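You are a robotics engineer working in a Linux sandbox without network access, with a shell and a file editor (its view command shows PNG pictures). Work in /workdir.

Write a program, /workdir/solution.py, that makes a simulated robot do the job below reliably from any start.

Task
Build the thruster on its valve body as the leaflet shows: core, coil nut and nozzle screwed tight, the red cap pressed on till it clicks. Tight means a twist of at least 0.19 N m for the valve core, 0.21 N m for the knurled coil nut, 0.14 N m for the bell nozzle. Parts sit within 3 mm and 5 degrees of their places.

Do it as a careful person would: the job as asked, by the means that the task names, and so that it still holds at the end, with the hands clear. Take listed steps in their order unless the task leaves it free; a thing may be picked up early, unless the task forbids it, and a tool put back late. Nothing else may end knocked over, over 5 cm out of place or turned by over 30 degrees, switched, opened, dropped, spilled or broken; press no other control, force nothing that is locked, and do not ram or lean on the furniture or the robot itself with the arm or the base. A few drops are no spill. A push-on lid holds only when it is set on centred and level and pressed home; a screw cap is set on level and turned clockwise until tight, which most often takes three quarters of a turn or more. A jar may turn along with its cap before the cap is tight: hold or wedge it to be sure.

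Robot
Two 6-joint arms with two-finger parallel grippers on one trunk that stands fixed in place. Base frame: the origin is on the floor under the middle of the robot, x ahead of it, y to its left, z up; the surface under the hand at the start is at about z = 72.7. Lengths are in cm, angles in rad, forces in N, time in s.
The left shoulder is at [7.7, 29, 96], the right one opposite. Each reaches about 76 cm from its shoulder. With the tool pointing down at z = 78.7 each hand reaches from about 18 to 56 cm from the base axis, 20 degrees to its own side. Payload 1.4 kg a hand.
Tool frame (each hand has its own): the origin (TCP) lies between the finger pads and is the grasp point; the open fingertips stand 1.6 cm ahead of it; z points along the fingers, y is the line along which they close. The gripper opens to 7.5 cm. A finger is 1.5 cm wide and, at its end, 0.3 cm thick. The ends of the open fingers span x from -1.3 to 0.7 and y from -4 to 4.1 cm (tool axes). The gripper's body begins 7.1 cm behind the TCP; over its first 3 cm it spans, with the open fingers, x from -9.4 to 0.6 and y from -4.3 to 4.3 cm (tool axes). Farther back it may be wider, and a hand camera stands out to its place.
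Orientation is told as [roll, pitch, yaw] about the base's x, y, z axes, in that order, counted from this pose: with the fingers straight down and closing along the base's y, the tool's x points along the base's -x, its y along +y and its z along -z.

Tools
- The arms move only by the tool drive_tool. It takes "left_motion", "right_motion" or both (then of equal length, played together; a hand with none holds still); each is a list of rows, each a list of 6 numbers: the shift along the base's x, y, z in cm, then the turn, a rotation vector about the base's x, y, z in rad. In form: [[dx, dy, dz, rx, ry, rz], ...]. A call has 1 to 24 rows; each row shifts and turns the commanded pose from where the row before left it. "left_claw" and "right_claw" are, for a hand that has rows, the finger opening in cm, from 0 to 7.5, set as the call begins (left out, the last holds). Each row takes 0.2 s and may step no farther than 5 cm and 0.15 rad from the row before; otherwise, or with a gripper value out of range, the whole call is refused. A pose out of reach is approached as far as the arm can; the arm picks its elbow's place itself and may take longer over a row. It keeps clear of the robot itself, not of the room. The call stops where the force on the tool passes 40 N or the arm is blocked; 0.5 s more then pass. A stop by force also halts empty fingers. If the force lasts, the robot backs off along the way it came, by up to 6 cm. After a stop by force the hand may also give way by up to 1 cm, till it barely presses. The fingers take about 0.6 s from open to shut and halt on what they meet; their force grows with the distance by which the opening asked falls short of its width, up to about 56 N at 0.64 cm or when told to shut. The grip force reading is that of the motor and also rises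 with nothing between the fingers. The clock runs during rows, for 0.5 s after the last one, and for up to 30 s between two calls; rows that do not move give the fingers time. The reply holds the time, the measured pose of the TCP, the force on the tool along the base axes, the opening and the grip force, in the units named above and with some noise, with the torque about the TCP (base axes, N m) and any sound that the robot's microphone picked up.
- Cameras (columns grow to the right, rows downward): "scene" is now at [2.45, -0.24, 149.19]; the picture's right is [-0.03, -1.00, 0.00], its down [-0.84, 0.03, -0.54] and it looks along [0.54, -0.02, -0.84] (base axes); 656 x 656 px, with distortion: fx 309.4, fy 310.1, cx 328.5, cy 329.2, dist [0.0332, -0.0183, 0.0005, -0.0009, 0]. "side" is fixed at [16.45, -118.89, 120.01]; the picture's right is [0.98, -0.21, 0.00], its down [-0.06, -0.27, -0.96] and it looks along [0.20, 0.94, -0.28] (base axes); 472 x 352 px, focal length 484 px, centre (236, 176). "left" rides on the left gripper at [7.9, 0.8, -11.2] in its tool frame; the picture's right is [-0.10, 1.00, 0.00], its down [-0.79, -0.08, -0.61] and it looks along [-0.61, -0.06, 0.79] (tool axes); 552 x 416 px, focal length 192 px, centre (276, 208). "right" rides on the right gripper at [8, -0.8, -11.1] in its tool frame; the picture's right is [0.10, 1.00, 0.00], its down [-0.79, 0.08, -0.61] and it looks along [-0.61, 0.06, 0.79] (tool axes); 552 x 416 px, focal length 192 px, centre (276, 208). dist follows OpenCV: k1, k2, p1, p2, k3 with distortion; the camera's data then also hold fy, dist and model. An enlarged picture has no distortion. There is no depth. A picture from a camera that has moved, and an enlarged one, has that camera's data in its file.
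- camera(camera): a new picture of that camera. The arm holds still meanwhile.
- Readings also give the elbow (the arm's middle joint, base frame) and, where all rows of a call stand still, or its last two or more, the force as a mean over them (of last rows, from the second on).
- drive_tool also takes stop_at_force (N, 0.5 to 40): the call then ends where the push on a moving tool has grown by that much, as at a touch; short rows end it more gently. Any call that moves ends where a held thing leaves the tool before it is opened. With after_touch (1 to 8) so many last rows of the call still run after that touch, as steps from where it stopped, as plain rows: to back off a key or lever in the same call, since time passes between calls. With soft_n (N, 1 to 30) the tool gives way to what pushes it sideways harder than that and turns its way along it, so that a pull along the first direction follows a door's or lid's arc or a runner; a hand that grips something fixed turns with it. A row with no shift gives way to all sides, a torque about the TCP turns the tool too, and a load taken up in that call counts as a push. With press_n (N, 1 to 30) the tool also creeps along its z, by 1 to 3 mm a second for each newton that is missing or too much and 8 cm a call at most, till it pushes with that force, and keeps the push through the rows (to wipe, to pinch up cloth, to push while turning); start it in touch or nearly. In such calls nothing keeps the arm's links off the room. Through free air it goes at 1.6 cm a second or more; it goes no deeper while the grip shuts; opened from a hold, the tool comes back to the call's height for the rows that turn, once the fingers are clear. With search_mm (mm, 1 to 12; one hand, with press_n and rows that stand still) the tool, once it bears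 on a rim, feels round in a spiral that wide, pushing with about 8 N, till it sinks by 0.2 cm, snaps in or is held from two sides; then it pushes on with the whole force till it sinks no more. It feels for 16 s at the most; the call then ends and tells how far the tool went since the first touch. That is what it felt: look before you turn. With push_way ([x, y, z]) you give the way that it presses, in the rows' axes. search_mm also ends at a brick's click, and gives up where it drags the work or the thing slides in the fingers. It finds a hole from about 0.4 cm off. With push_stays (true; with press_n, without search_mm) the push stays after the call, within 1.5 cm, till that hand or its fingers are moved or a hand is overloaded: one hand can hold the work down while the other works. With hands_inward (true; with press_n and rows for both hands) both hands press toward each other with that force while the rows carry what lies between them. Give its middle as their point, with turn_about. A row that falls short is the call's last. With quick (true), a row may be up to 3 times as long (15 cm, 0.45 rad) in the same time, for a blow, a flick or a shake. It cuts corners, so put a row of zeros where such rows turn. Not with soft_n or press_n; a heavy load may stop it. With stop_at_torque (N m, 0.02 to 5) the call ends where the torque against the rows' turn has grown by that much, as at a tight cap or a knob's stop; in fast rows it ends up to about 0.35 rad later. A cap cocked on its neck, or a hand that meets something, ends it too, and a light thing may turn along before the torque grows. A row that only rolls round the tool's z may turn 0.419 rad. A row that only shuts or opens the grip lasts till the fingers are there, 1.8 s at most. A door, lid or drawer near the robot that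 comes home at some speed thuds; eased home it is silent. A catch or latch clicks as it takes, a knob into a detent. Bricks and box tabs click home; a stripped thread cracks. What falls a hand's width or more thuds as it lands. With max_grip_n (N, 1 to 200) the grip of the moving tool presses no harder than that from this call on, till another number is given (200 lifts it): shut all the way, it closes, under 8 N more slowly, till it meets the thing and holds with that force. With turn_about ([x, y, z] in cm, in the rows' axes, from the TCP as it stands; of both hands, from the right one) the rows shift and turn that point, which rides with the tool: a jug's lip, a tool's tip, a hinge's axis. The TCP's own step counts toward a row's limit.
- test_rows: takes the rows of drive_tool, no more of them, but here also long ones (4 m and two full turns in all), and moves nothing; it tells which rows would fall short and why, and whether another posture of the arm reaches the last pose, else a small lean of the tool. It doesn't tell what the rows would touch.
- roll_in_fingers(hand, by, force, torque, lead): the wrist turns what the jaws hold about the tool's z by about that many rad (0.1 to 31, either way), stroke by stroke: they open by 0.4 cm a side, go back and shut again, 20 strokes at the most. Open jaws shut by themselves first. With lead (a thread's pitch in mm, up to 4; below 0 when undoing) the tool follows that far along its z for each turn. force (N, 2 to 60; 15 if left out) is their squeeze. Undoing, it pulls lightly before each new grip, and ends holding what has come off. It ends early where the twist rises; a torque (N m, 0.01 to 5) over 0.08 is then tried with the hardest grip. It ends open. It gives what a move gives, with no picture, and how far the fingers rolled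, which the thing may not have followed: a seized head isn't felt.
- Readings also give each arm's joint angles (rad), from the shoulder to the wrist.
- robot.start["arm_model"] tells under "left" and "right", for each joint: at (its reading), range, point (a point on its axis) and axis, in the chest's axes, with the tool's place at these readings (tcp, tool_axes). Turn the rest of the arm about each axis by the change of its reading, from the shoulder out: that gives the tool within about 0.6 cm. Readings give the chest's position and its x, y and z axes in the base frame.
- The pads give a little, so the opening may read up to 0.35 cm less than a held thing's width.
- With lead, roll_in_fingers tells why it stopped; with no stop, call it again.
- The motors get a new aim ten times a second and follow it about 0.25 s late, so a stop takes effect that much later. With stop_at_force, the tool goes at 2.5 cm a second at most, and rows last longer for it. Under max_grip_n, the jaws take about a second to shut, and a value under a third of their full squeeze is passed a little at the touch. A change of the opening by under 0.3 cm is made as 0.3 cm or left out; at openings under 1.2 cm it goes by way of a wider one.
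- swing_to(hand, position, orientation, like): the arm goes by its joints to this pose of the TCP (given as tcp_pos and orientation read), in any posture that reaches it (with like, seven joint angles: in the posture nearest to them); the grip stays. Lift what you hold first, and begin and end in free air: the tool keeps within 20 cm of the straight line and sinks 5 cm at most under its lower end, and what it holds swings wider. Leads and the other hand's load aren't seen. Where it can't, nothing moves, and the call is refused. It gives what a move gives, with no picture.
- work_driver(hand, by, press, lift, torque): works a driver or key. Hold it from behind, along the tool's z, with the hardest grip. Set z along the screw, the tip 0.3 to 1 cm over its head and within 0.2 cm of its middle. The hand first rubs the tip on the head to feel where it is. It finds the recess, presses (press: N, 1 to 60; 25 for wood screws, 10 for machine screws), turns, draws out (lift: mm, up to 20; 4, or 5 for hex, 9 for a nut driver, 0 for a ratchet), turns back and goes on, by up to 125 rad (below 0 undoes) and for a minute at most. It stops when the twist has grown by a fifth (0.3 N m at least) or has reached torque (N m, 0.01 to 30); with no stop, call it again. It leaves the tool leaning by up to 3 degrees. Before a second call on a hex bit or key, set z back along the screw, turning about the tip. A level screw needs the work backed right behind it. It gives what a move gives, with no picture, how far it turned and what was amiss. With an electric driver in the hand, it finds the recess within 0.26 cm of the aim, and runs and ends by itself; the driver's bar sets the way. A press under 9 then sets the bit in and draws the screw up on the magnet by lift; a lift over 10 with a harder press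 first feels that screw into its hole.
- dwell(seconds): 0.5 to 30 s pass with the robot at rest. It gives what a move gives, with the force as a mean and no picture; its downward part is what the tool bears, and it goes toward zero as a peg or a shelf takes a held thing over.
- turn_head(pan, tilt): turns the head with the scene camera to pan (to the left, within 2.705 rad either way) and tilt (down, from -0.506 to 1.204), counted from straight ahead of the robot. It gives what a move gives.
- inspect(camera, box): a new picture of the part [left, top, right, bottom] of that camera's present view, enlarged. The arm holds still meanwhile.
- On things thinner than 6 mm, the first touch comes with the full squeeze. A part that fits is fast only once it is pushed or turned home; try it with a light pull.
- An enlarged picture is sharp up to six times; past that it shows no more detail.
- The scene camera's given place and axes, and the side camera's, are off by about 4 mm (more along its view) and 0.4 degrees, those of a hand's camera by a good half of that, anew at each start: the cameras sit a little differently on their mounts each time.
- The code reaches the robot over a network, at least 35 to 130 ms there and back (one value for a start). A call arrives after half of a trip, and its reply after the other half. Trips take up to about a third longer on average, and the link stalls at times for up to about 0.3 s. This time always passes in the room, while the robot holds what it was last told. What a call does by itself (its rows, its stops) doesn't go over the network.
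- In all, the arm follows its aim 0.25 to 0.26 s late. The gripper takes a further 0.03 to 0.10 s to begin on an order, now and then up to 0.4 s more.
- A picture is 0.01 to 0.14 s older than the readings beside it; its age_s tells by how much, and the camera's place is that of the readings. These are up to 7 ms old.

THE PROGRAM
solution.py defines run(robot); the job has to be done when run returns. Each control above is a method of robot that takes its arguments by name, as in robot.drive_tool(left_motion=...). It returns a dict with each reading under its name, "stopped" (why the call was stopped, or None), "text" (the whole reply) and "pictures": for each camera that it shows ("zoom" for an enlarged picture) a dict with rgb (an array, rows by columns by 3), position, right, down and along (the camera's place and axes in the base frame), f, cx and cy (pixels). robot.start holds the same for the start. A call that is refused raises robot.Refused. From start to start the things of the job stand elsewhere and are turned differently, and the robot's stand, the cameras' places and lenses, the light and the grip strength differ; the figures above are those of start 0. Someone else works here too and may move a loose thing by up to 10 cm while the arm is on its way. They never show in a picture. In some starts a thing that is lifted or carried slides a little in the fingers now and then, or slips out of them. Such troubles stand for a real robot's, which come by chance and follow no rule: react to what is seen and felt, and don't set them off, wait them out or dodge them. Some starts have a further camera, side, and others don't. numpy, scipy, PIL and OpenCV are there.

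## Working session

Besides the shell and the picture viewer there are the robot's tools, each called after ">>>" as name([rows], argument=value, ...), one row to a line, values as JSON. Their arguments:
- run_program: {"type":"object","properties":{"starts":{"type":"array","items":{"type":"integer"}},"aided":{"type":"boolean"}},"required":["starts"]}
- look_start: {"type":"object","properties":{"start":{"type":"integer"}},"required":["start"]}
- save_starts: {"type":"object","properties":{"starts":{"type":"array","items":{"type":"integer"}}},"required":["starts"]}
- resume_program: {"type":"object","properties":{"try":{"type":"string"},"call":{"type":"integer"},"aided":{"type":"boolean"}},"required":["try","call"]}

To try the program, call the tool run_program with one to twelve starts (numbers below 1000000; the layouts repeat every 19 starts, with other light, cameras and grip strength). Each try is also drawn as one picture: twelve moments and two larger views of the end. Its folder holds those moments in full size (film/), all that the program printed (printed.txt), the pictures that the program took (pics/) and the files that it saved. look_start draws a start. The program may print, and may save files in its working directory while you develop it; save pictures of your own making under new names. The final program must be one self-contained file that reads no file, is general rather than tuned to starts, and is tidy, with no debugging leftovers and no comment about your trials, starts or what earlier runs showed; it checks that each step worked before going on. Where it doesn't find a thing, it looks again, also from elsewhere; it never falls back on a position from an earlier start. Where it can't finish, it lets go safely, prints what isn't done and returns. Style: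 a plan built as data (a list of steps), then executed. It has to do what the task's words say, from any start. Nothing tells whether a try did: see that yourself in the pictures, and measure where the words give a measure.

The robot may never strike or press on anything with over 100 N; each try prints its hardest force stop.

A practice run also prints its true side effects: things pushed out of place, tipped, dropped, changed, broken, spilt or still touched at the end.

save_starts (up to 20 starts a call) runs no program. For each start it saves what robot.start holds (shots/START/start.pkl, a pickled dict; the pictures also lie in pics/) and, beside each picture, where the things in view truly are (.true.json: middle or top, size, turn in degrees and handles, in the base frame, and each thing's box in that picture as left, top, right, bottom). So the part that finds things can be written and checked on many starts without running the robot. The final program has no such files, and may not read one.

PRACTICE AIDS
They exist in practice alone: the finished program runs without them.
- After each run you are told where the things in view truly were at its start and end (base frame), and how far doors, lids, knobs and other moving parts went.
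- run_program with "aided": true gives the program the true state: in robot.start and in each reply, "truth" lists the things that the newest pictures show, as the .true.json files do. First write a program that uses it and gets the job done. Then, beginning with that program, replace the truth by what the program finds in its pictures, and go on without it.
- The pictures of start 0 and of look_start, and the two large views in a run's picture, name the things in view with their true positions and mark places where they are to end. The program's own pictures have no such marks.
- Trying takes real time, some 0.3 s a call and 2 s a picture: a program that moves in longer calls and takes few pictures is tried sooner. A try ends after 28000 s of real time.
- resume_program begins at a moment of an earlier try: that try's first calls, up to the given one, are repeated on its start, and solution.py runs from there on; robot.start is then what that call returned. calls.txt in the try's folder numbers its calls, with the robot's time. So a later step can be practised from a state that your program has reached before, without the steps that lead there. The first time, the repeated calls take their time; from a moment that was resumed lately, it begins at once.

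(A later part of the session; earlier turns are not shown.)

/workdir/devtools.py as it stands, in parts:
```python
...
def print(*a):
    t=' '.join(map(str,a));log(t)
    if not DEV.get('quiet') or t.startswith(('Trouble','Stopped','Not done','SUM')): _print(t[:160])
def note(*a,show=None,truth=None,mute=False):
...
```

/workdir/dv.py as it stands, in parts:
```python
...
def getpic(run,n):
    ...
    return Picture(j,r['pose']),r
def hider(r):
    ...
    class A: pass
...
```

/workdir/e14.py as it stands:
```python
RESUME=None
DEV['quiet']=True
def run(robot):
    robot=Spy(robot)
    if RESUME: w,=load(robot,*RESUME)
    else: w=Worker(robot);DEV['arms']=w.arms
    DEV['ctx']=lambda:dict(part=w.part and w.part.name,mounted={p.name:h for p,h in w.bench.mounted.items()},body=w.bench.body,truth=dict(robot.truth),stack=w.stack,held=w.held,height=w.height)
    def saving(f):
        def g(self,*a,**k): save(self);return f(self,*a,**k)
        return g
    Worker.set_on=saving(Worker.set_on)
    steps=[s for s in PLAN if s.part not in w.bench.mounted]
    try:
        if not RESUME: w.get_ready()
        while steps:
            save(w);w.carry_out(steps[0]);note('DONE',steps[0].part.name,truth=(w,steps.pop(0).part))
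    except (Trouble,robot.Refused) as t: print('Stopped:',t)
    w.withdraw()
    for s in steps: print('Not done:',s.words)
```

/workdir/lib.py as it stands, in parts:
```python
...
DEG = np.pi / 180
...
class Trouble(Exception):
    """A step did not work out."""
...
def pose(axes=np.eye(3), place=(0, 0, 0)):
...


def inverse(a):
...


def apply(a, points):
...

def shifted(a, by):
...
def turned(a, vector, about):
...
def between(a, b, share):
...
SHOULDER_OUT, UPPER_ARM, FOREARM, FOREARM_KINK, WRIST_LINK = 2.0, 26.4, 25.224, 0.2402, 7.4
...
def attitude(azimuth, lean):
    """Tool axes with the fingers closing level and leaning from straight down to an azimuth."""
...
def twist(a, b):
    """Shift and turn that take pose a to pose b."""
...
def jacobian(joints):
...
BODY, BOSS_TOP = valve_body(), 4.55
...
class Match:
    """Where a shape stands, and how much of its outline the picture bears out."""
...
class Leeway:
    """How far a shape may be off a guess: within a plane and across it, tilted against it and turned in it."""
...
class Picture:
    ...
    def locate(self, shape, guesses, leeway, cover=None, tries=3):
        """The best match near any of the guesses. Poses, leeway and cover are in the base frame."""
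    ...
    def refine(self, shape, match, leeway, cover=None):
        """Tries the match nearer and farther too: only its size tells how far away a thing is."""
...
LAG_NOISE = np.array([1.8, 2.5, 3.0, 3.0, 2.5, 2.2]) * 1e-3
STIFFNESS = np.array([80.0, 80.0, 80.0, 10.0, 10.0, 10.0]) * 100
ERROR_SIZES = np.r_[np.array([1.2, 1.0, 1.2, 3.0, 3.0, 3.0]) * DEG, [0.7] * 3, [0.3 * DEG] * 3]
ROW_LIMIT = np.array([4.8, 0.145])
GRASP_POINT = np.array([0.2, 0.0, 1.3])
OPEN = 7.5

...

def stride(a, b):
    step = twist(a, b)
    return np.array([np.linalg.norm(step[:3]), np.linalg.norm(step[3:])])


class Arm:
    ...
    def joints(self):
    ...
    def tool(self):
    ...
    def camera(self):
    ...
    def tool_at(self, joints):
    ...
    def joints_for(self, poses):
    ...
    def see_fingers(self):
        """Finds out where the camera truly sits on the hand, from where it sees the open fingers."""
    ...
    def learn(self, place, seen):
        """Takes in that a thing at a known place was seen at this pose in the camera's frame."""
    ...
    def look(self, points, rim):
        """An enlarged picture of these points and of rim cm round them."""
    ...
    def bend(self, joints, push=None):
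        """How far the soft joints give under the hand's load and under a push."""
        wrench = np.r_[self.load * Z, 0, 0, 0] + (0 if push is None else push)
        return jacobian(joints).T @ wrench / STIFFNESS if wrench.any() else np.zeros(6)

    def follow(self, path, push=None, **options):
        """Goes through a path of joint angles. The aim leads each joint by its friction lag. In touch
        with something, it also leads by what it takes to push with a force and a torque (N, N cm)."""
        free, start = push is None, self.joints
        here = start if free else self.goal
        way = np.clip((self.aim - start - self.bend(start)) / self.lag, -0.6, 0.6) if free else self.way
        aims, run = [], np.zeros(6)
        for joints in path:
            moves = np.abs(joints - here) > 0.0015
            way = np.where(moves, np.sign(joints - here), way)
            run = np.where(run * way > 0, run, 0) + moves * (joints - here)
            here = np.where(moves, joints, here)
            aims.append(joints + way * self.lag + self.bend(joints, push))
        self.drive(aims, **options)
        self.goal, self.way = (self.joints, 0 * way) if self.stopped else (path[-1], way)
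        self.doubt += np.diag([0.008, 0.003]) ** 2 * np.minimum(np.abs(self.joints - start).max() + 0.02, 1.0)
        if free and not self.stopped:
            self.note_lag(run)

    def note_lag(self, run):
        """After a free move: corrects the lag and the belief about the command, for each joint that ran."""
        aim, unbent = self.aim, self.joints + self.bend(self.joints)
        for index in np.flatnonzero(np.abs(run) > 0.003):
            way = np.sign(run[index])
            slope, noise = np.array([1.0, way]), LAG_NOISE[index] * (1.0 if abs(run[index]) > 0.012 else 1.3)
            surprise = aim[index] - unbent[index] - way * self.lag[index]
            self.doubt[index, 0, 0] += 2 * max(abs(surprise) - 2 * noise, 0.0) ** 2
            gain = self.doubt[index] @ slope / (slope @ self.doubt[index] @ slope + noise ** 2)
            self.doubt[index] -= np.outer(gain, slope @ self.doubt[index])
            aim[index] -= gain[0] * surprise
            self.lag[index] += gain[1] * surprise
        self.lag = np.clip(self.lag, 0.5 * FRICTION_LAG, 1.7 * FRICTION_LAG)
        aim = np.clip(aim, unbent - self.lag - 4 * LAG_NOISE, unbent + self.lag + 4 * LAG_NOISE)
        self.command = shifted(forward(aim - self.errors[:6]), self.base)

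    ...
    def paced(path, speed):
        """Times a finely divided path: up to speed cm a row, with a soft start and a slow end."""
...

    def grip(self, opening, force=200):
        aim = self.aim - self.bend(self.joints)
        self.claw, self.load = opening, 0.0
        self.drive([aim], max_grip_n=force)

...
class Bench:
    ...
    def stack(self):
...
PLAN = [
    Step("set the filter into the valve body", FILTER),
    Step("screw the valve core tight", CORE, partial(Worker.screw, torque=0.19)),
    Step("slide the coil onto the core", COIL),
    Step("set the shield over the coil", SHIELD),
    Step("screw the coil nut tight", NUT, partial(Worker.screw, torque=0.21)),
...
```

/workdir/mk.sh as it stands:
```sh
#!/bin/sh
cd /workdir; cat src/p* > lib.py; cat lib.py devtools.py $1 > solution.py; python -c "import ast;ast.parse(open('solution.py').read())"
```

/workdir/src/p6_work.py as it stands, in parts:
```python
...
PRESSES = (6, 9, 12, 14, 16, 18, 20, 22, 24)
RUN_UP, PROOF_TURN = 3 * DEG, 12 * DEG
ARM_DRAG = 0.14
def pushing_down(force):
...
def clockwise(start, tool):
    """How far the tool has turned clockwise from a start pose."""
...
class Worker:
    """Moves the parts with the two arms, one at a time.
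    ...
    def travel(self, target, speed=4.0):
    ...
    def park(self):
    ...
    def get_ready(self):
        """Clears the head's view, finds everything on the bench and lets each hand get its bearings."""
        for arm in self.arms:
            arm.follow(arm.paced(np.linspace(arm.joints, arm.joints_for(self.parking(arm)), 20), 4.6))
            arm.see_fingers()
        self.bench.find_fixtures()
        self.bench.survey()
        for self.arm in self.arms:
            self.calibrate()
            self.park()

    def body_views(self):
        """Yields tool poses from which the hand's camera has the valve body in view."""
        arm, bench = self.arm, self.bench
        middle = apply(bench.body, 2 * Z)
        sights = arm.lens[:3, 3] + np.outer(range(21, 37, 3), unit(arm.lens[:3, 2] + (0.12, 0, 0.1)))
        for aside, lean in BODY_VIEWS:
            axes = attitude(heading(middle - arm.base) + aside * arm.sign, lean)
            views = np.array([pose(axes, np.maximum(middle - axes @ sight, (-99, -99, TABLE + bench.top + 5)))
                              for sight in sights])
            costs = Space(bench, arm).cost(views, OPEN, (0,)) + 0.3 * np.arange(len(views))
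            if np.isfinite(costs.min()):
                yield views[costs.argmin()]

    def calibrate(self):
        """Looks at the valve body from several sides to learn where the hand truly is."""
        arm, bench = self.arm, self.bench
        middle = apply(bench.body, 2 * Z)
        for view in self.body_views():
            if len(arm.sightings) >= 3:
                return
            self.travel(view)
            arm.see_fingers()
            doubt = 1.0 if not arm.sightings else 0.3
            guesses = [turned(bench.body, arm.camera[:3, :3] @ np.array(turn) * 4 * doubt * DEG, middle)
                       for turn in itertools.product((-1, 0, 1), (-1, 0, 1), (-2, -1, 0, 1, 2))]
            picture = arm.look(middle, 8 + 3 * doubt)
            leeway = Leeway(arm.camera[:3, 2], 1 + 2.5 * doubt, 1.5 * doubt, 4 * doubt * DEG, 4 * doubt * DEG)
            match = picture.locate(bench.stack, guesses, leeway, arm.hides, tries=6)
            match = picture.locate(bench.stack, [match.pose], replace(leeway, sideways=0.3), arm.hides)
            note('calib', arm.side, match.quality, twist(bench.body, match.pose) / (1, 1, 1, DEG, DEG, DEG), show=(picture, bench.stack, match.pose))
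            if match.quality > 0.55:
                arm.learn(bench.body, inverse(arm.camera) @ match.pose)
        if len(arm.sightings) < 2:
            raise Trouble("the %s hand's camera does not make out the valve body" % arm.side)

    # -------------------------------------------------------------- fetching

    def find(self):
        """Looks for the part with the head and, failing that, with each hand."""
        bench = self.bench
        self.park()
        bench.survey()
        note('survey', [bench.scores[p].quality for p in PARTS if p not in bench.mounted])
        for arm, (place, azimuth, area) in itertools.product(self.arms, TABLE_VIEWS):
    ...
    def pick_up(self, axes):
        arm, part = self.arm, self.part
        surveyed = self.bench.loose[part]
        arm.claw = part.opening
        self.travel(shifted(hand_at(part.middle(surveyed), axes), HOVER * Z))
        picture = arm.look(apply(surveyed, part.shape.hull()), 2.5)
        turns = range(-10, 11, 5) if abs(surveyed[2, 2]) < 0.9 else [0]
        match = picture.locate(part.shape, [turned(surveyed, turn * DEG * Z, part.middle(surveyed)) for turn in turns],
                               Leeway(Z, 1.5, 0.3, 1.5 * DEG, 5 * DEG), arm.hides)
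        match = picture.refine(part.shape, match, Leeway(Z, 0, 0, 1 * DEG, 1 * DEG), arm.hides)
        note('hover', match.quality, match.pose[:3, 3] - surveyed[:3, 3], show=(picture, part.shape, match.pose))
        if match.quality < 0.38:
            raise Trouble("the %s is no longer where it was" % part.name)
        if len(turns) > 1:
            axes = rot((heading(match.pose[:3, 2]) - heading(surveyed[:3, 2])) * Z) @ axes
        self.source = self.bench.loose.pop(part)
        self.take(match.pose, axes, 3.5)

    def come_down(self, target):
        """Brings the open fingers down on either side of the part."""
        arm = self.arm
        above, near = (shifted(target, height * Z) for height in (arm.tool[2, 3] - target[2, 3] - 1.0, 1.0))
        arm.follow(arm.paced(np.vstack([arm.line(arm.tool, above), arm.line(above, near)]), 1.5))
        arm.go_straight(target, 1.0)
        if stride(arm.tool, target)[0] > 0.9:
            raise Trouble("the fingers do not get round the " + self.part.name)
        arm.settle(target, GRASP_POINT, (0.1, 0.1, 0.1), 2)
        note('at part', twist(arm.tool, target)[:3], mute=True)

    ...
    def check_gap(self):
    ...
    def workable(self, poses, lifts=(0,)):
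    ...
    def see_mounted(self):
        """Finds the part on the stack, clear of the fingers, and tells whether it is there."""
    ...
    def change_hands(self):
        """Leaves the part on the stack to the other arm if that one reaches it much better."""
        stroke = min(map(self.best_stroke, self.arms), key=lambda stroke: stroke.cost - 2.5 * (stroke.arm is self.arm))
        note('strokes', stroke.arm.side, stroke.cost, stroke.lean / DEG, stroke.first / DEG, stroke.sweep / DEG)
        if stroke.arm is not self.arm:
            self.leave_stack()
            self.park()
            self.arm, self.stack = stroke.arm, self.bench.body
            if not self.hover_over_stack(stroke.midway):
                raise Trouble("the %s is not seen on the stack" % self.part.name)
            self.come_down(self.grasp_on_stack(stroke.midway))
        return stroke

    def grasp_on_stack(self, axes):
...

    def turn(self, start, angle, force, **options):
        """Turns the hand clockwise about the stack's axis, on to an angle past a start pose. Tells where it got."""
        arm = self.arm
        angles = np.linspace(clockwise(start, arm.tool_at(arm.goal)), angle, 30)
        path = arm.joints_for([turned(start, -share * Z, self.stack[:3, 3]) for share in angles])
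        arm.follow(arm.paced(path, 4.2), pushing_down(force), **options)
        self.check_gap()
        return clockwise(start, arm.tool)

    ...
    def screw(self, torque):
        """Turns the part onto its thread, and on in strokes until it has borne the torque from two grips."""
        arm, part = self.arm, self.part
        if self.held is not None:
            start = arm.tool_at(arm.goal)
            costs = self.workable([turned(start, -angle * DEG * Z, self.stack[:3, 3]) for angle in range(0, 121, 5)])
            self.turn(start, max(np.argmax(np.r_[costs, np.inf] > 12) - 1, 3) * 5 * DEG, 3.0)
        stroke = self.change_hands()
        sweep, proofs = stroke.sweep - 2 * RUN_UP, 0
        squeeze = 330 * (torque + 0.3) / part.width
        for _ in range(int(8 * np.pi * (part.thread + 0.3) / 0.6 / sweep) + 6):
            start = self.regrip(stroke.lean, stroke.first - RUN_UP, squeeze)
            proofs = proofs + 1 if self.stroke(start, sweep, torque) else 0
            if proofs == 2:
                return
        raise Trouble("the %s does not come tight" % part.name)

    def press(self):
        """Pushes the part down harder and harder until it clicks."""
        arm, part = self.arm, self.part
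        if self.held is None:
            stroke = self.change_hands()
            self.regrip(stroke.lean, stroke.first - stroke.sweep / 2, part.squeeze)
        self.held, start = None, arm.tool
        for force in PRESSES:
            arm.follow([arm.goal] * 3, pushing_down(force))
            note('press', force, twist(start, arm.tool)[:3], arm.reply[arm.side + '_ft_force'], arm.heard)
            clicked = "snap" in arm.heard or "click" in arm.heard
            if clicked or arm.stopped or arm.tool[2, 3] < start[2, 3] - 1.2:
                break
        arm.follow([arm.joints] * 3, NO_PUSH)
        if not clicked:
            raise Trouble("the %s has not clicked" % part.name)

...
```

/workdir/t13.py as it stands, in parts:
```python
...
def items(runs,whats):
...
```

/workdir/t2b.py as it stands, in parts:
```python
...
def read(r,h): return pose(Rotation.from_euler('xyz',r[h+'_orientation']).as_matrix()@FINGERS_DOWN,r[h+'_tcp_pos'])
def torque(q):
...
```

View /workdir/v/a.png

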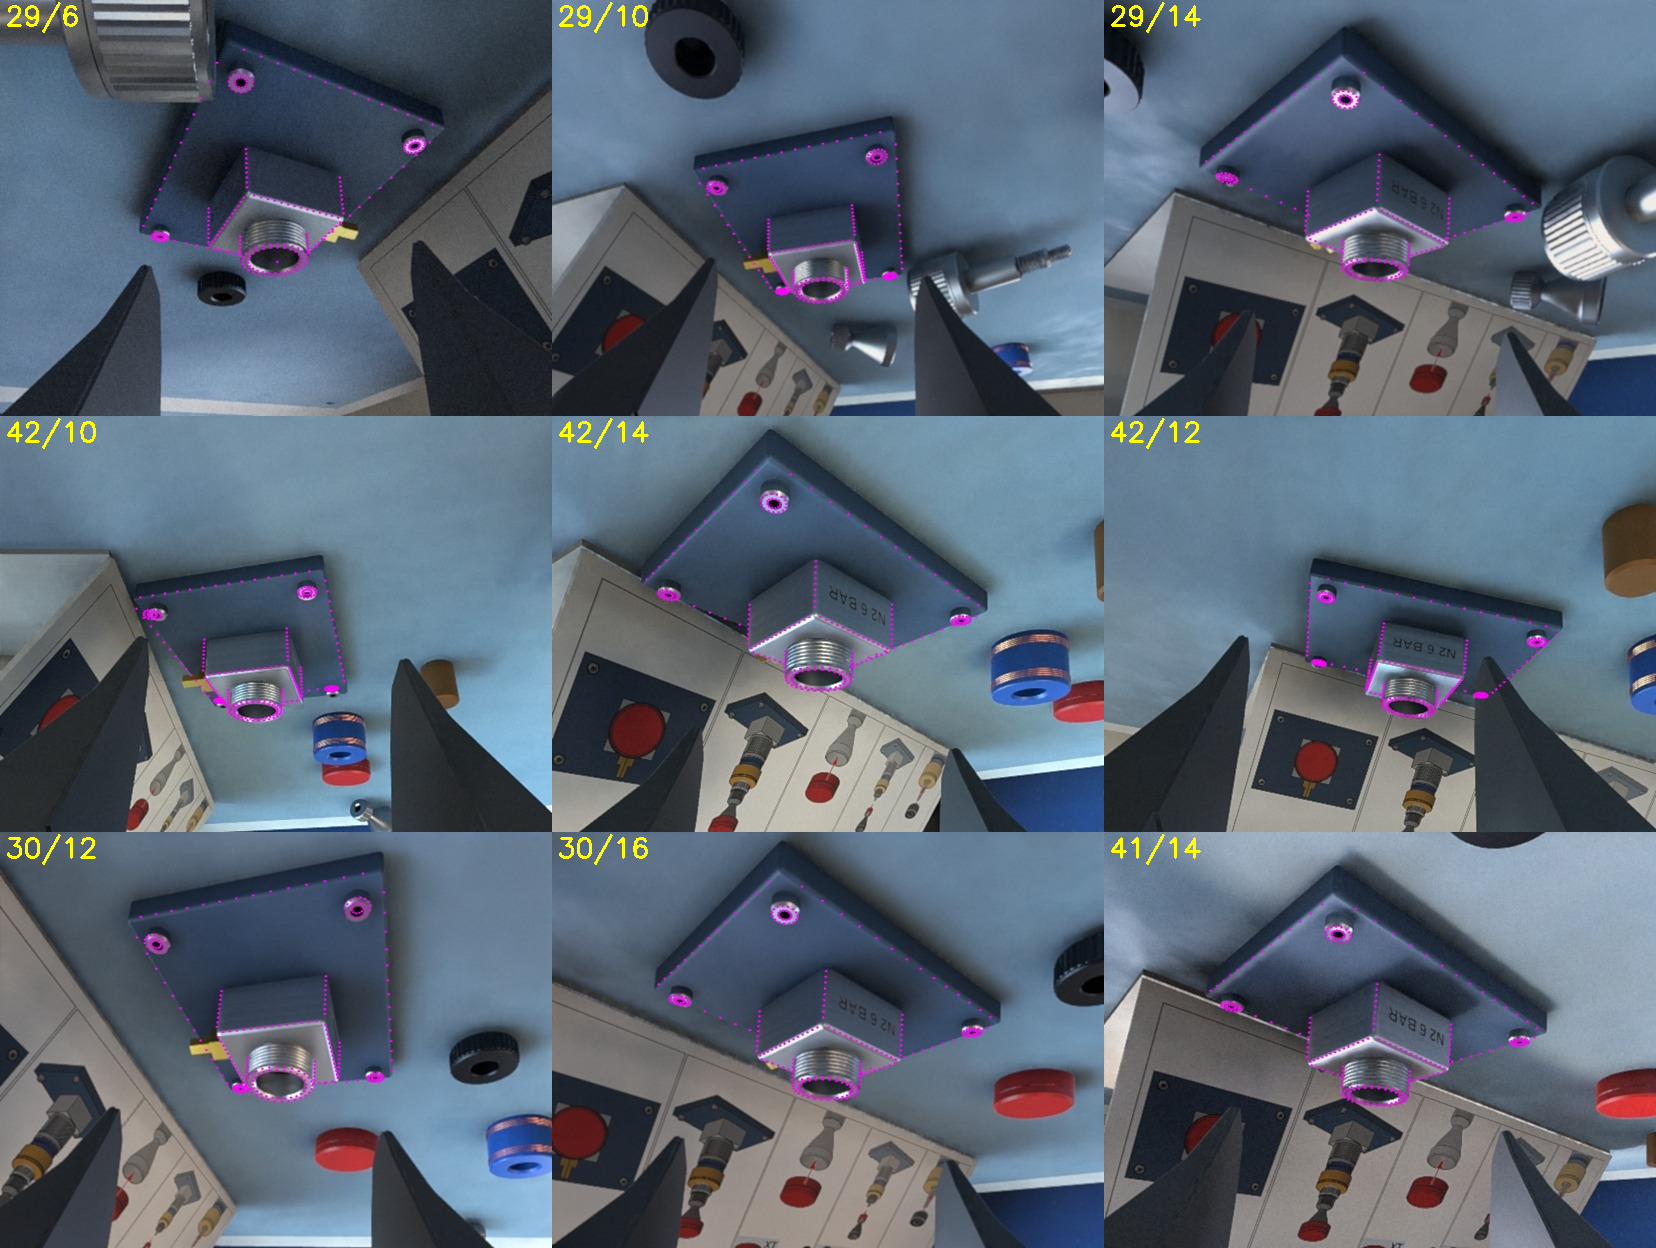

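```bash
cd /workdir; cat > edit.py <<'E'
def sub(f,a,b,n=1):
    s=open(f).read(); assert s.count(a)>=1,(f,a); assert n is None or s.count(a)==n,(f,a,s.count(a)); open(f,'w').write(s.replace(a,b))
def span(f,a,b,new):
    s=open(f).read();i=s.index(a);j=s.index(b,i) if b else len(s);open(f,'w').write(s[:i]+new+s[j:])
P1,P2,P3,P4,P5,P6,P7=sorted(__import__('glob').glob('src/p*'))
E
python - <<'E'
from edit import *
sub(P3,'''def stride(a, b):''','''def burden(joints):
    """How much more of the arm's own weight than at a middling reach bears on each joint, in N m."""
    _, shoulder, elbow = joints[:3]
    return np.eye(6)[1] * (8.9 * np.sin(shoulder) + 5.4 * np.sin(shoulder + elbow - FOREARM_KINK) - 9.5)


def stride(a, b):''')
sub(P3,'ROW_LIMIT =','LAG_PER_BURDEN, SAG_PER_BURDEN = 1.5e-3, 0.7e-3\nROW_LIMIT =')
sub(P3,'''        """How far the soft joints give under the hand's load and under a push."""
        wrench = np.r_[self.load * Z, 0, 0, 0] + (0 if push is None else push)
        return jacobian(joints).T @ wrench / STIFFNESS if wrench.any() else np.zeros(6)
''','''        """How far the soft joints give under the arm's weight, the hand's load and a push."""
        wrench = np.r_[self.load * Z, 0, 0, 0] + (0 if push is None else push)
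        return (jacobian(joints).T @ wrench / STIFFNESS if wrench.any() else 0) - SAG_PER_BURDEN * burden(joints)

    def lag_at(self, joints):
        return self.lag + LAG_PER_BURDEN * burden(joints)
''')
sub(P3,'self.bend(start)) / self.lag,','self.bend(start)) / self.lag_at(start),')
sub(P3,'joints + way * self.lag + self.bend','joints + way * self.lag_at(joints) + self.bend')
sub(P3,'way * self.lag[index]\n','way * self.lag_at(self.joints)[index]\n')
sub(P3,'''        aim = np.clip(aim, unbent - self.lag - 4 * LAG_NOISE, unbent + self.lag + 4 * LAG_NOISE)
''','''        slack = self.lag_at(self.joints) + 4 * LAG_NOISE
        aim = np.clip(aim, unbent - slack, unbent + slack)
''')
sub(P6,'RUN_UP, PROOF_TURN = 3 * DEG, 12 * DEG','RUN_UP, SHORT_TURN = 3 * DEG, 35 * DEG')
span(P6,'    def turn(self','    def press(self','''    def turn(self, start, angle, force):
        """Turns the hand clockwise about the stack's axis, on to an angle past a start pose."""
        arm = self.arm
        angles = np.linspace(clockwise(start, arm.tool_at(arm.goal)), angle, 30)
        path = arm.joints_for([turned(start, -share * Z, self.stack[:3, 3]) for share in angles])
        arm.follow(arm.paced(path, 4.2), pushing_down(force))
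        self.check_gap()
        if arm.stopped:
            raise Trouble("the arm was stopped while turning: " + str(arm.stopped))

    def swing_back(self, start):
        """Swings the open fingers round the part to a start pose. They come in the same way each time,
        so that the joints' friction is the same too."""
        arm, axis = self.arm, self.stack[:3, 3]
        behind = clockwise(start, arm.tool)
        here, far = turned(arm.tool, behind * Z, axis), max(behind, 20 * DEG)
        midway = (far - behind) / (2 * far - behind)
        marks = ((behind, 0.0), (far, midway), (-RUN_UP, 1.0), (0.0, 1.0))
        legs = [[turned(between(here, start, share), -angle * Z, axis) for angle, share in np.linspace(a, b, 20)]
                for a, b in zip(marks, marks[1:]) if a != b]
        arm.follow(np.vstack([arm.paced(arm.joints_for(leg), 4.2) for leg in legs]))

    def regrip(self, axes, squeeze):
        """Opens the fingers, swings them back round the mounted part and takes hold of it again."""
        arm, part = self.arm, self.part
        arm.grip(part.opening)
        self.held = None
        for allowed in (0.18, 0.22, 0.26, 0.3):
            self.swing_back(self.grasp_on_stack(axes))
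            self.see_mounted()
            if self.height > part.seat + part.thread + 0.35:
                raise Trouble("the %s is not down on its place" % part.name)
            start = self.grasp_on_stack(axes)
            off = apply(arm.tool, GRASP_POINT) - apply(start, GRASP_POINT)
            note('back', off, mute=True)
            if np.abs(off * (0.6, 0.6, 1)).max() < allowed:
                arm.grip(0.0, squeeze)
                if abs(arm.gap - part.width + 0.15) > 0.45:
                    break
                return start
        raise Trouble("the fingers do not close round the " + part.name)

    def stroke(self, start, sweep, torque):
        """Turns the part on by a sweep, near its seat a short way at a time. Tells whether it bore the torque."""
        near = self.height < self.part.seat + 0.2
        for angle in np.linspace(0, sweep, 2 + near * int(sweep / SHORT_TURN - 0.5))[1:]:
            self.turn(start, angle, 1.0)
            note('stroke', self.height - self.part.seat, self.arm.gap, angle / DEG, self.arm.torque, truth=(self, self.part), mute=self.arm.torque < 0.2)
            if self.arm.torque > torque + ARM_DRAG:
                return True
        return False

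    def screw(self, torque):
        """Turns the part onto its thread, and on in strokes until it has borne the torque from two grips."""
        arm, part = self.arm, self.part
        if self.held is not None:
            start = arm.tool_at(arm.goal)
            costs = self.workable([turned(start, -angle * DEG * Z, self.stack[:3, 3]) for angle in range(0, 121, 5)])
            self.turn(start, max(np.argmax(np.r_[costs, np.inf] > 6) - 1, 3) * 5 * DEG, 3.0)
        stroke = self.change_hands()
        sweep, proofs = stroke.sweep - 2 * RUN_UP, 0
        for _ in range(int(8 * np.pi * (part.thread + 0.3) / 0.6 / sweep) + 6):
            start = self.regrip(attitude(stroke.first - RUN_UP, stroke.lean), HARDEST)
            proofs = proofs + 1 if self.stroke(start, sweep, torque) else 0
            if proofs == 2:
                return
        raise Trouble("the %s does not come tight" % part.name)

''')
sub(P6,'''            stroke = self.change_hands()
            self.regrip(stroke.lean, stroke.first - stroke.sweep / 2, part.squeeze)
''','''            self.regrip(self.change_hands().midway, part.squeeze)
''')
sub(P6,'''        arm, part = self.arm, self.part
        if self.held is None:
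            self.regrip(self.change_hands().midway, part.squeeze)
        self.held, start = None, arm.tool
''','''        if self.held is None:
            self.regrip(self.change_hands().midway, self.part.squeeze)
        arm, part = self.arm, self.part
        self.held, start = None, arm.tool
''')
sub(P6,'2.5 * (stroke.arm is self.arm)','1.0 * (stroke.arm is self.arm)')
sub(P3,'OPEN = 7.5','OPEN, HARDEST = 7.5, 200')
sub(P3,'force=200','force=HARDEST')
sub(P4,', 200, ',', HARDEST, ',2)
sub(P6,'''        if stride(arm.tool, target)[0] > 0.9:
            raise''','''        note('down', twist(target, arm.tool)[:3], mute=True)
        if arm.tool[2, 3] > target[2, 3] + 0.8:
            raise''')
span(P6,'    def calibrate','    # -------------------------------------------------------------- fetching','''    def calibrate(self):
        """Looks at the valve body from several sides to learn where the hand truly is."""
        arm, bench = self.arm, self.bench
        middle = apply(bench.body, 2 * Z)
        for view in self.body_views():
            if len(arm.sightings) == 4:
                return
            self.travel(view)
            arm.see_fingers()
            guesses = [turned(bench.body, arm.camera[:3, :3] @ np.array(turn) * 4 * DEG, middle)
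                       for turn in itertools.product((-1, 0, 1), (-1, 0, 1), (-2, -1, 0, 1, 2))]
            picture = arm.look(middle, 8.5 if arm.sightings else 11)
            leeway = Leeway(arm.camera[:3, 2], 3.5, 1.5, 4 * DEG, 4 * DEG)
            match = picture.locate(BODY, guesses, leeway, arm.hides, tries=6)
            match = max((picture.refine(BODY, Match(where, 0.0), leeway, arm.hides) for where in (match.pose, bench.body)),
                        key=lambda m: m.quality)
            note('calib', arm.side, match.quality, twist(bench.body, match.pose) / (1, 1, 1, DEG, DEG, DEG), show=(picture, bench.stack, match.pose))
            if match.quality > 0.5:
                arm.learn(bench.body, inverse(arm.camera) @ match.pose)

''')
sub(P6,'''            self.calibrate()
            self.park()
''','''            self.calibrate()
            self.park()
        self.arms = [arm for arm in self.arms if len(arm.sightings) > 1]
        if not self.arms:
            raise Trouble("the hands' cameras do not make out the valve body")
''')
sub(P6,"TABLE + bench.top + 5)))","TABLE + BOSS_TOP + 5)))")
s=open('e14.py').read()
s=s.replace("    steps=[s for","""    if REVERSE:
        def screw2(self,torque):
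            Worker.screw(self,torque)
            arm=self.arm;start=arm.tool_at(arm.goal);out=[]
            for a in range(2,31,2):
                path=arm.joints_for([turned(start,a*DEG*Z,self.stack[:3,3])]*2);arm.follow(path,pushing_down(1.0));out.append(arm.torque)
            note('REVERSE',out,truth=(self,self.part))
            Worker.screw(self,torque)
        PLAN[:]=[replace(s,fasten=partial(screw2,**s.fasten.keywords)) if s.part.thread else s for s in PLAN]
    steps=[s for""").replace("RESUME=None","RESUME=None\nREVERSE=True")
open('e14.py','w').write(s)
E
./mk.sh e14.py; export OMP_NUM_THREADS=1; cat > t16.py <<'E'
from t13 import *
for run,n,r in items(sys.argv[1:],['calib']):
    pic,_=getpic(run,n);h,tool=hider(r);body=r['ctx']['body'];middle=apply(body,2*Z);t=time.time()
    guesses = [turned(body, pic.pose[:3, :3] @ np.array(turn) * 4 * DEG, middle) for turn in itertools.product((-1, 0, 1), (-1, 0, 1), (-2, -1, 0, 1, 2))]
    leeway = Leeway(pic.pose[:3, 2], 3.5, 1.5, 4 * DEG, 4 * DEG)
    m0=pic.locate(BODY,guesses,leeway,h,tries=6)
    ms=[pic.refine(BODY,Match(w,0),leeway,h) for w in (m0.pose,body)]
    m=max(ms,key=lambda m:m.quality)
    far=pic.locate(BODY,[shifted(g,9*pic.pose[:3,1]) for g in guesses],leeway,h,tries=6)
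    print(run[-2:],n,'%.2f %.2f %.2f false %.2f'%(m0.quality,ms[0].quality,ms[1].quality,far.quality),(twist(r['where'],m.pose)/(1,1,1,DEG,DEG,DEG)).round(2),'%.1fs'%(time.time()-t))
E
python t16.py 029_start29 029_start42 029_start30
```

```text
29 4 0.76 0.76 0.22 false 0.18 [-0. -0.  0. -0.  0.  0.] 1.3s
29 6 0.61 0.61 0.61 false 0.17 [ 0.01 -0.01 -0.01 -0.02 -0.02  0.  ] 1.3s
29 8 0.73 0.73 0.73 false 0.26 [ 0.    0.   -0.    0.   -0.01  0.  ] 1.3s
29 10 0.53 0.53 0.18 false 0.23 [ 0.    0.02 -0.01 -0.02 -0.04  0.02] 1.3s
29 12 0.68 0.68 0.17 false 0.44 [ 0.01  0.   -0.    0.   -0.03  0.01] 1.3s
29 14 0.57 0.57 0.57 false 0.20 [ 0.01  0.01 -0.01  0.01  0.    0.  ] 1.3s
29 16 0.63 0.64 0.63 false 0.21 [ 0.02  0.04 -0.03  0.02  0.03  0.02] 1.2s
42 4 0.83 0.83 0.22 false 0.18 [ 0.   -0.   -0.01 -0.02 -0.02 -0.  ] 1.3s
42 6 0.77 0.77 0.77 false 0.18 [-0.    0.01  0.    0.01  0.01  0.  ] 1.3s
42 8 0.77 0.77 0.77 false 0.37 [ 0.01  0.   -0.    0.   -0.01 -0.  ] 1.1s
42 10 0.52 0.52 0.15 false 0.32 [ 0.01  0.04 -0.02  0.06 -0.01  0.03] 1.1s
42 12 0.63 0.63 0.18 false 0.30 [-0.02 -0.   -0.   -0.03  0.12 -0.03] 1.2s
42 14 0.61 0.62 0.61 false 0.27 [ 0.15  0.12 -0.07  0.25 -0.4  -0.08] 1.2s
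42 16 0.64 0.65 0.65 false 0.17 [ 0.06  0.1  -0.08  0.03  0.02  0.19] 1.2s
30 4 0.83 0.83 0.83 false 0.22 [-0.    0.    0.01  0.   -0.01  0.01] 1.2s
30 6 0.76 0.76 0.76 false 0.18 [ 0.   -0.   -0.   -0.01 -0.01 -0.  ] 1.2s
30 8 0.76 0.76 0.76 false 0.40 [-0. -0. -0. -0.  0. -0.] 1.2s
30 10 0.69 0.69 0.18 false 0.19 [ 0.01  0.02 -0.03  0.05  0.    0.02] 1.3s
30 12 0.55 0.55 0.58 false 0.16 [ 0.02  0.16 -0.07 -0.33  0.13 -0.06] 1.2s
30 14 0.70 0.70 0.70 false 0.27 [ 0.01  0.   -0.    0.02  0.01  0.02] 1.3s
30 16 0.57 0.58 0.57 false 0.25 [ 0.13  0.13 -0.06  0.33 -0.59  0.31] 1.1s
```

>>> run_program(starts=[31,32,33,34], aided=true)

```text
start 31: the program ran to its end; ended at 1203 s after 728 calls; force stops 0; side effects: none; picture: runs/031_start31/film.png
truly, at the start (base frame, cm): sintered gas filter middle [43.4, -13.8, 74.0], turned -35.0 degrees; solenoid coil middle [53.5, 40.3, 74.1], turned -49.0 degrees; coil shield middle [45.0, -2.6, 73.6], turned 51.0 degrees; valve core middle [55.6, -7.3, 74.8], turned 171.0 degrees; knurled coil nut middle [51.8, -29.8, 73.4], turned -34.0 degrees; bell nozzle middle [37.9, 48.1, 74.3], turned 126.0 degrees; nozzle dust cap middle [34.5, 24.9, 73.5], turned 135.0 degrees; mirror segment middle [44.0, -52.0, 73.5], turned -96.0 degrees; mirror segment middle [52.5, -52.0, 73.5], turned -76.0 degrees
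truly, at the end (base frame, cm): sintered gas filter middle [57.0, 8.9, 77.4], turned -6.0 degrees; solenoid coil middle [57.0, 9.0, 80.8], turned -110.0 degrees; coil shield middle [56.9, 9.0, 81.6], turned 107.0 degrees; valve core middle [57.0, 9.0, 80.7], turned -168.0 degrees; knurled coil nut middle [57.0, 9.0, 83.2], turned 46.0 degrees; bell nozzle middle [57.0, 9.0, 86.9], turned -102.0 degrees; nozzle dust cap middle [57.0, 9.0, 89.4], turned 131.0 degrees; mirror segment middle [44.0, -52.0, 73.5], turned -96.0 degrees; mirror segment middle [44.0, -61.0, 73.5], turned -70.0 degrees; mirror segment middle [52.5, -52.0, 73.5], turned -76.0 degrees; mirror segment middle [52.5, -61.0, 73.5], turned -87.0 degrees
Trouble: the nozzle is not in the hand
Trouble: the fingers do not close round the nozzle

start 32: the program ran to its end; ended at 1416 s after 871 calls; force stops 0; side effects: none; picture: runs/031_start32/film.png
truly, at the start (base frame, cm): sintered gas filter middle [52.1, -11.7, 74.0], turned 147.0 degrees; solenoid coil middle [46.2, 15.2, 74.1], turned 133.0 degrees; coil shield middle [34.5, 8.3, 73.6], turned -98.0 degrees; valve core middle [64.5, -13.8, 74.8], turned 36.0 degrees; knurled coil nut middle [45.4, -18.4, 73.4], turned 69.0 degrees; bell nozzle middle [40.2, -2.1, 74.3], turned 148.0 degrees; nozzle dust cap middle [45.4, 25.5, 73.5], turned 62.0 degrees
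truly, at the end (base frame, cm): sintered gas filter middle [52.0, -1.0, 77.4], turned 138.0 degrees; solenoid coil middle [52.0, -1.0, 80.8], turned 167.0 degrees; coil shield middle [52.0, -1.1, 81.6], turned -84.0 degrees; valve core middle [52.0, -1.0, 80.7], turned -156.0 degrees; knurled coil nut middle [52.0, -1.0, 83.2], turned 141.0 degrees; bell nozzle middle [52.0, -1.0, 86.9], turned -107.0 degrees; nozzle dust cap middle [52.0, -1.0, 89.4], turned -13.0 degrees; mirror segment middle [39.0, -62.0, 73.5], turned -96.0 degrees; mirror segment middle [39.0, -71.0, 73.5], turned -70.0 degrees; mirror segment middle [47.5, -62.0, 73.5], turned -76.0 degrees; mirror segment middle [47.5, -71.0, 73.5], turned -87.0 degrees
Trouble: the valve core is not in the hand
Trouble: there is no good hold on the valve core
Trouble: the coil is not in the hand
Trouble: the nozzle is not in the hand
Trouble: the nozzle is not in the hand

start 33: the program ran to its end; ended at 1030 s after 620 calls; force stops 0; side effects: none; picture: runs/031_start33/film.png
truly, at the start (base frame, cm): sintered gas filter middle [52.5, -7.5, 74.0], turned -120.0 degrees; solenoid coil middle [40.5, 15.5, 74.1], turned -128.0 degrees; coil shield middle [38.5, -27.0, 73.6], turned -155.0 degrees; valve core middle [33.0, 3.8, 74.8], turned 99.0 degrees; knurled coil nut middle [23.5, 13.2, 73.4], turned 87.0 degrees; bell nozzle middle [40.5, -10.0, 74.3], turned -119.0 degrees; nozzle dust cap middle [35.1, 25.2, 73.5], turned 174.0 degrees; mirror segment middle [34.0, -57.0, 73.5], turned -96.0 degrees; mirror segment middle [42.5, -57.0, 73.5], turned -76.0 degrees; mirror segment middle [34.0, -66.0, 73.5], turned -70.0 degrees; leaflet middle [61.9, 19.6, 86.0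], turned -83.0 degrees; mirror segment middle [42.5, -66.0, 73.5], turned -87.0 degrees
truly, at the end (base frame, cm): sintered gas filter middle [47.0, 4.0, 77.4], turned -120.0 degrees; solenoid coil middle [47.0, 3.9, 80.8], turned -102.0 degrees; coil shield middle [47.0, 4.0, 81.6], turned -110.0 degrees; valve core middle [47.0, 4.0, 80.7], turned -139.0 degrees; knurled coil nut middle [47.0, 4.0, 83.2], turned 24.0 degrees; bell nozzle middle [47.0, 4.0, 86.9], turned -87.0 degrees; nozzle dust cap middle [47.0, 4.0, 89.4], turned -132.0 degrees; mirror segment middle [34.0, -57.0, 73.5], turned -96.0 degrees; mirror segment middle [34.0, -66.0, 73.5], turned -70.0 degrees; mirror segment middle [42.5, -57.0, 73.5], turned -76.0 degrees; mirror segment middle [42.5, -66.0, 73.5], turned -87.0 degrees

start 34: the program ran to its end; ended at 1291 s after 800 calls; force stops 0; side effects: none; picture: runs/031_start34/film.png
truly, at the start (base frame, cm): sintered gas filter middle [48.1, 40.5, 74.0], turned 130.0 degrees; solenoid coil middle [56.5, 27.6, 74.1], turned -108.0 degrees; coil shield middle [45.2, -3.7, 73.6], turned -88.0 degrees; valve core middle [41.5, 10.6, 74.3], turned 24.0 degrees; knurled coil nut middle [50.6, 18.8, 73.4], turned 138.0 degrees; bell nozzle middle [32.7, -0.7, 74.3], turned 77.0 degrees; nozzle dust cap middle [52.6, 47.9, 73.5], turned -83.0 degrees
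truly, at the end (base frame, cm): sintered gas filter middle [57.0, 8.9, 77.4], turned 50.0 degrees; solenoid coil middle [57.0, 9.0, 80.8], turned -126.0 degrees; coil shield middle [57.0, 9.0, 81.6], turned -12.0 degrees; valve core middle [57.0, 9.0, 80.7], turned 88.0 degrees; knurled coil nut middle [57.0, 9.0, 83.2], turned 109.0 degrees; bell nozzle middle [57.0, 9.0, 86.9], turned -176.0 degrees; nozzle dust cap middle [57.0, 9.0, 89.4], turned -109.0 degrees; mirror segment middle [44.0, -52.0, 73.5], turned -96.0 degrees; mirror segment middle [44.0, -61.0, 73.5], turned -70.0 degrees; mirror segment middle [52.5, -52.0, 73.5], turned -76.0 degrees; mirror segment middle [52.5, -61.0, 73.5], turned -87.0 degrees
Trouble: the coil nut is no longer where it was
Trouble: the nozzle is not in the hand
Trouble: the nozzle is not in the hand
Trouble: the nozzle is not in the hand
Trouble: the nozzle is not in the hand
Trouble: the nozzle is not in the hand
Trouble: the nozzle is not in the hand
```

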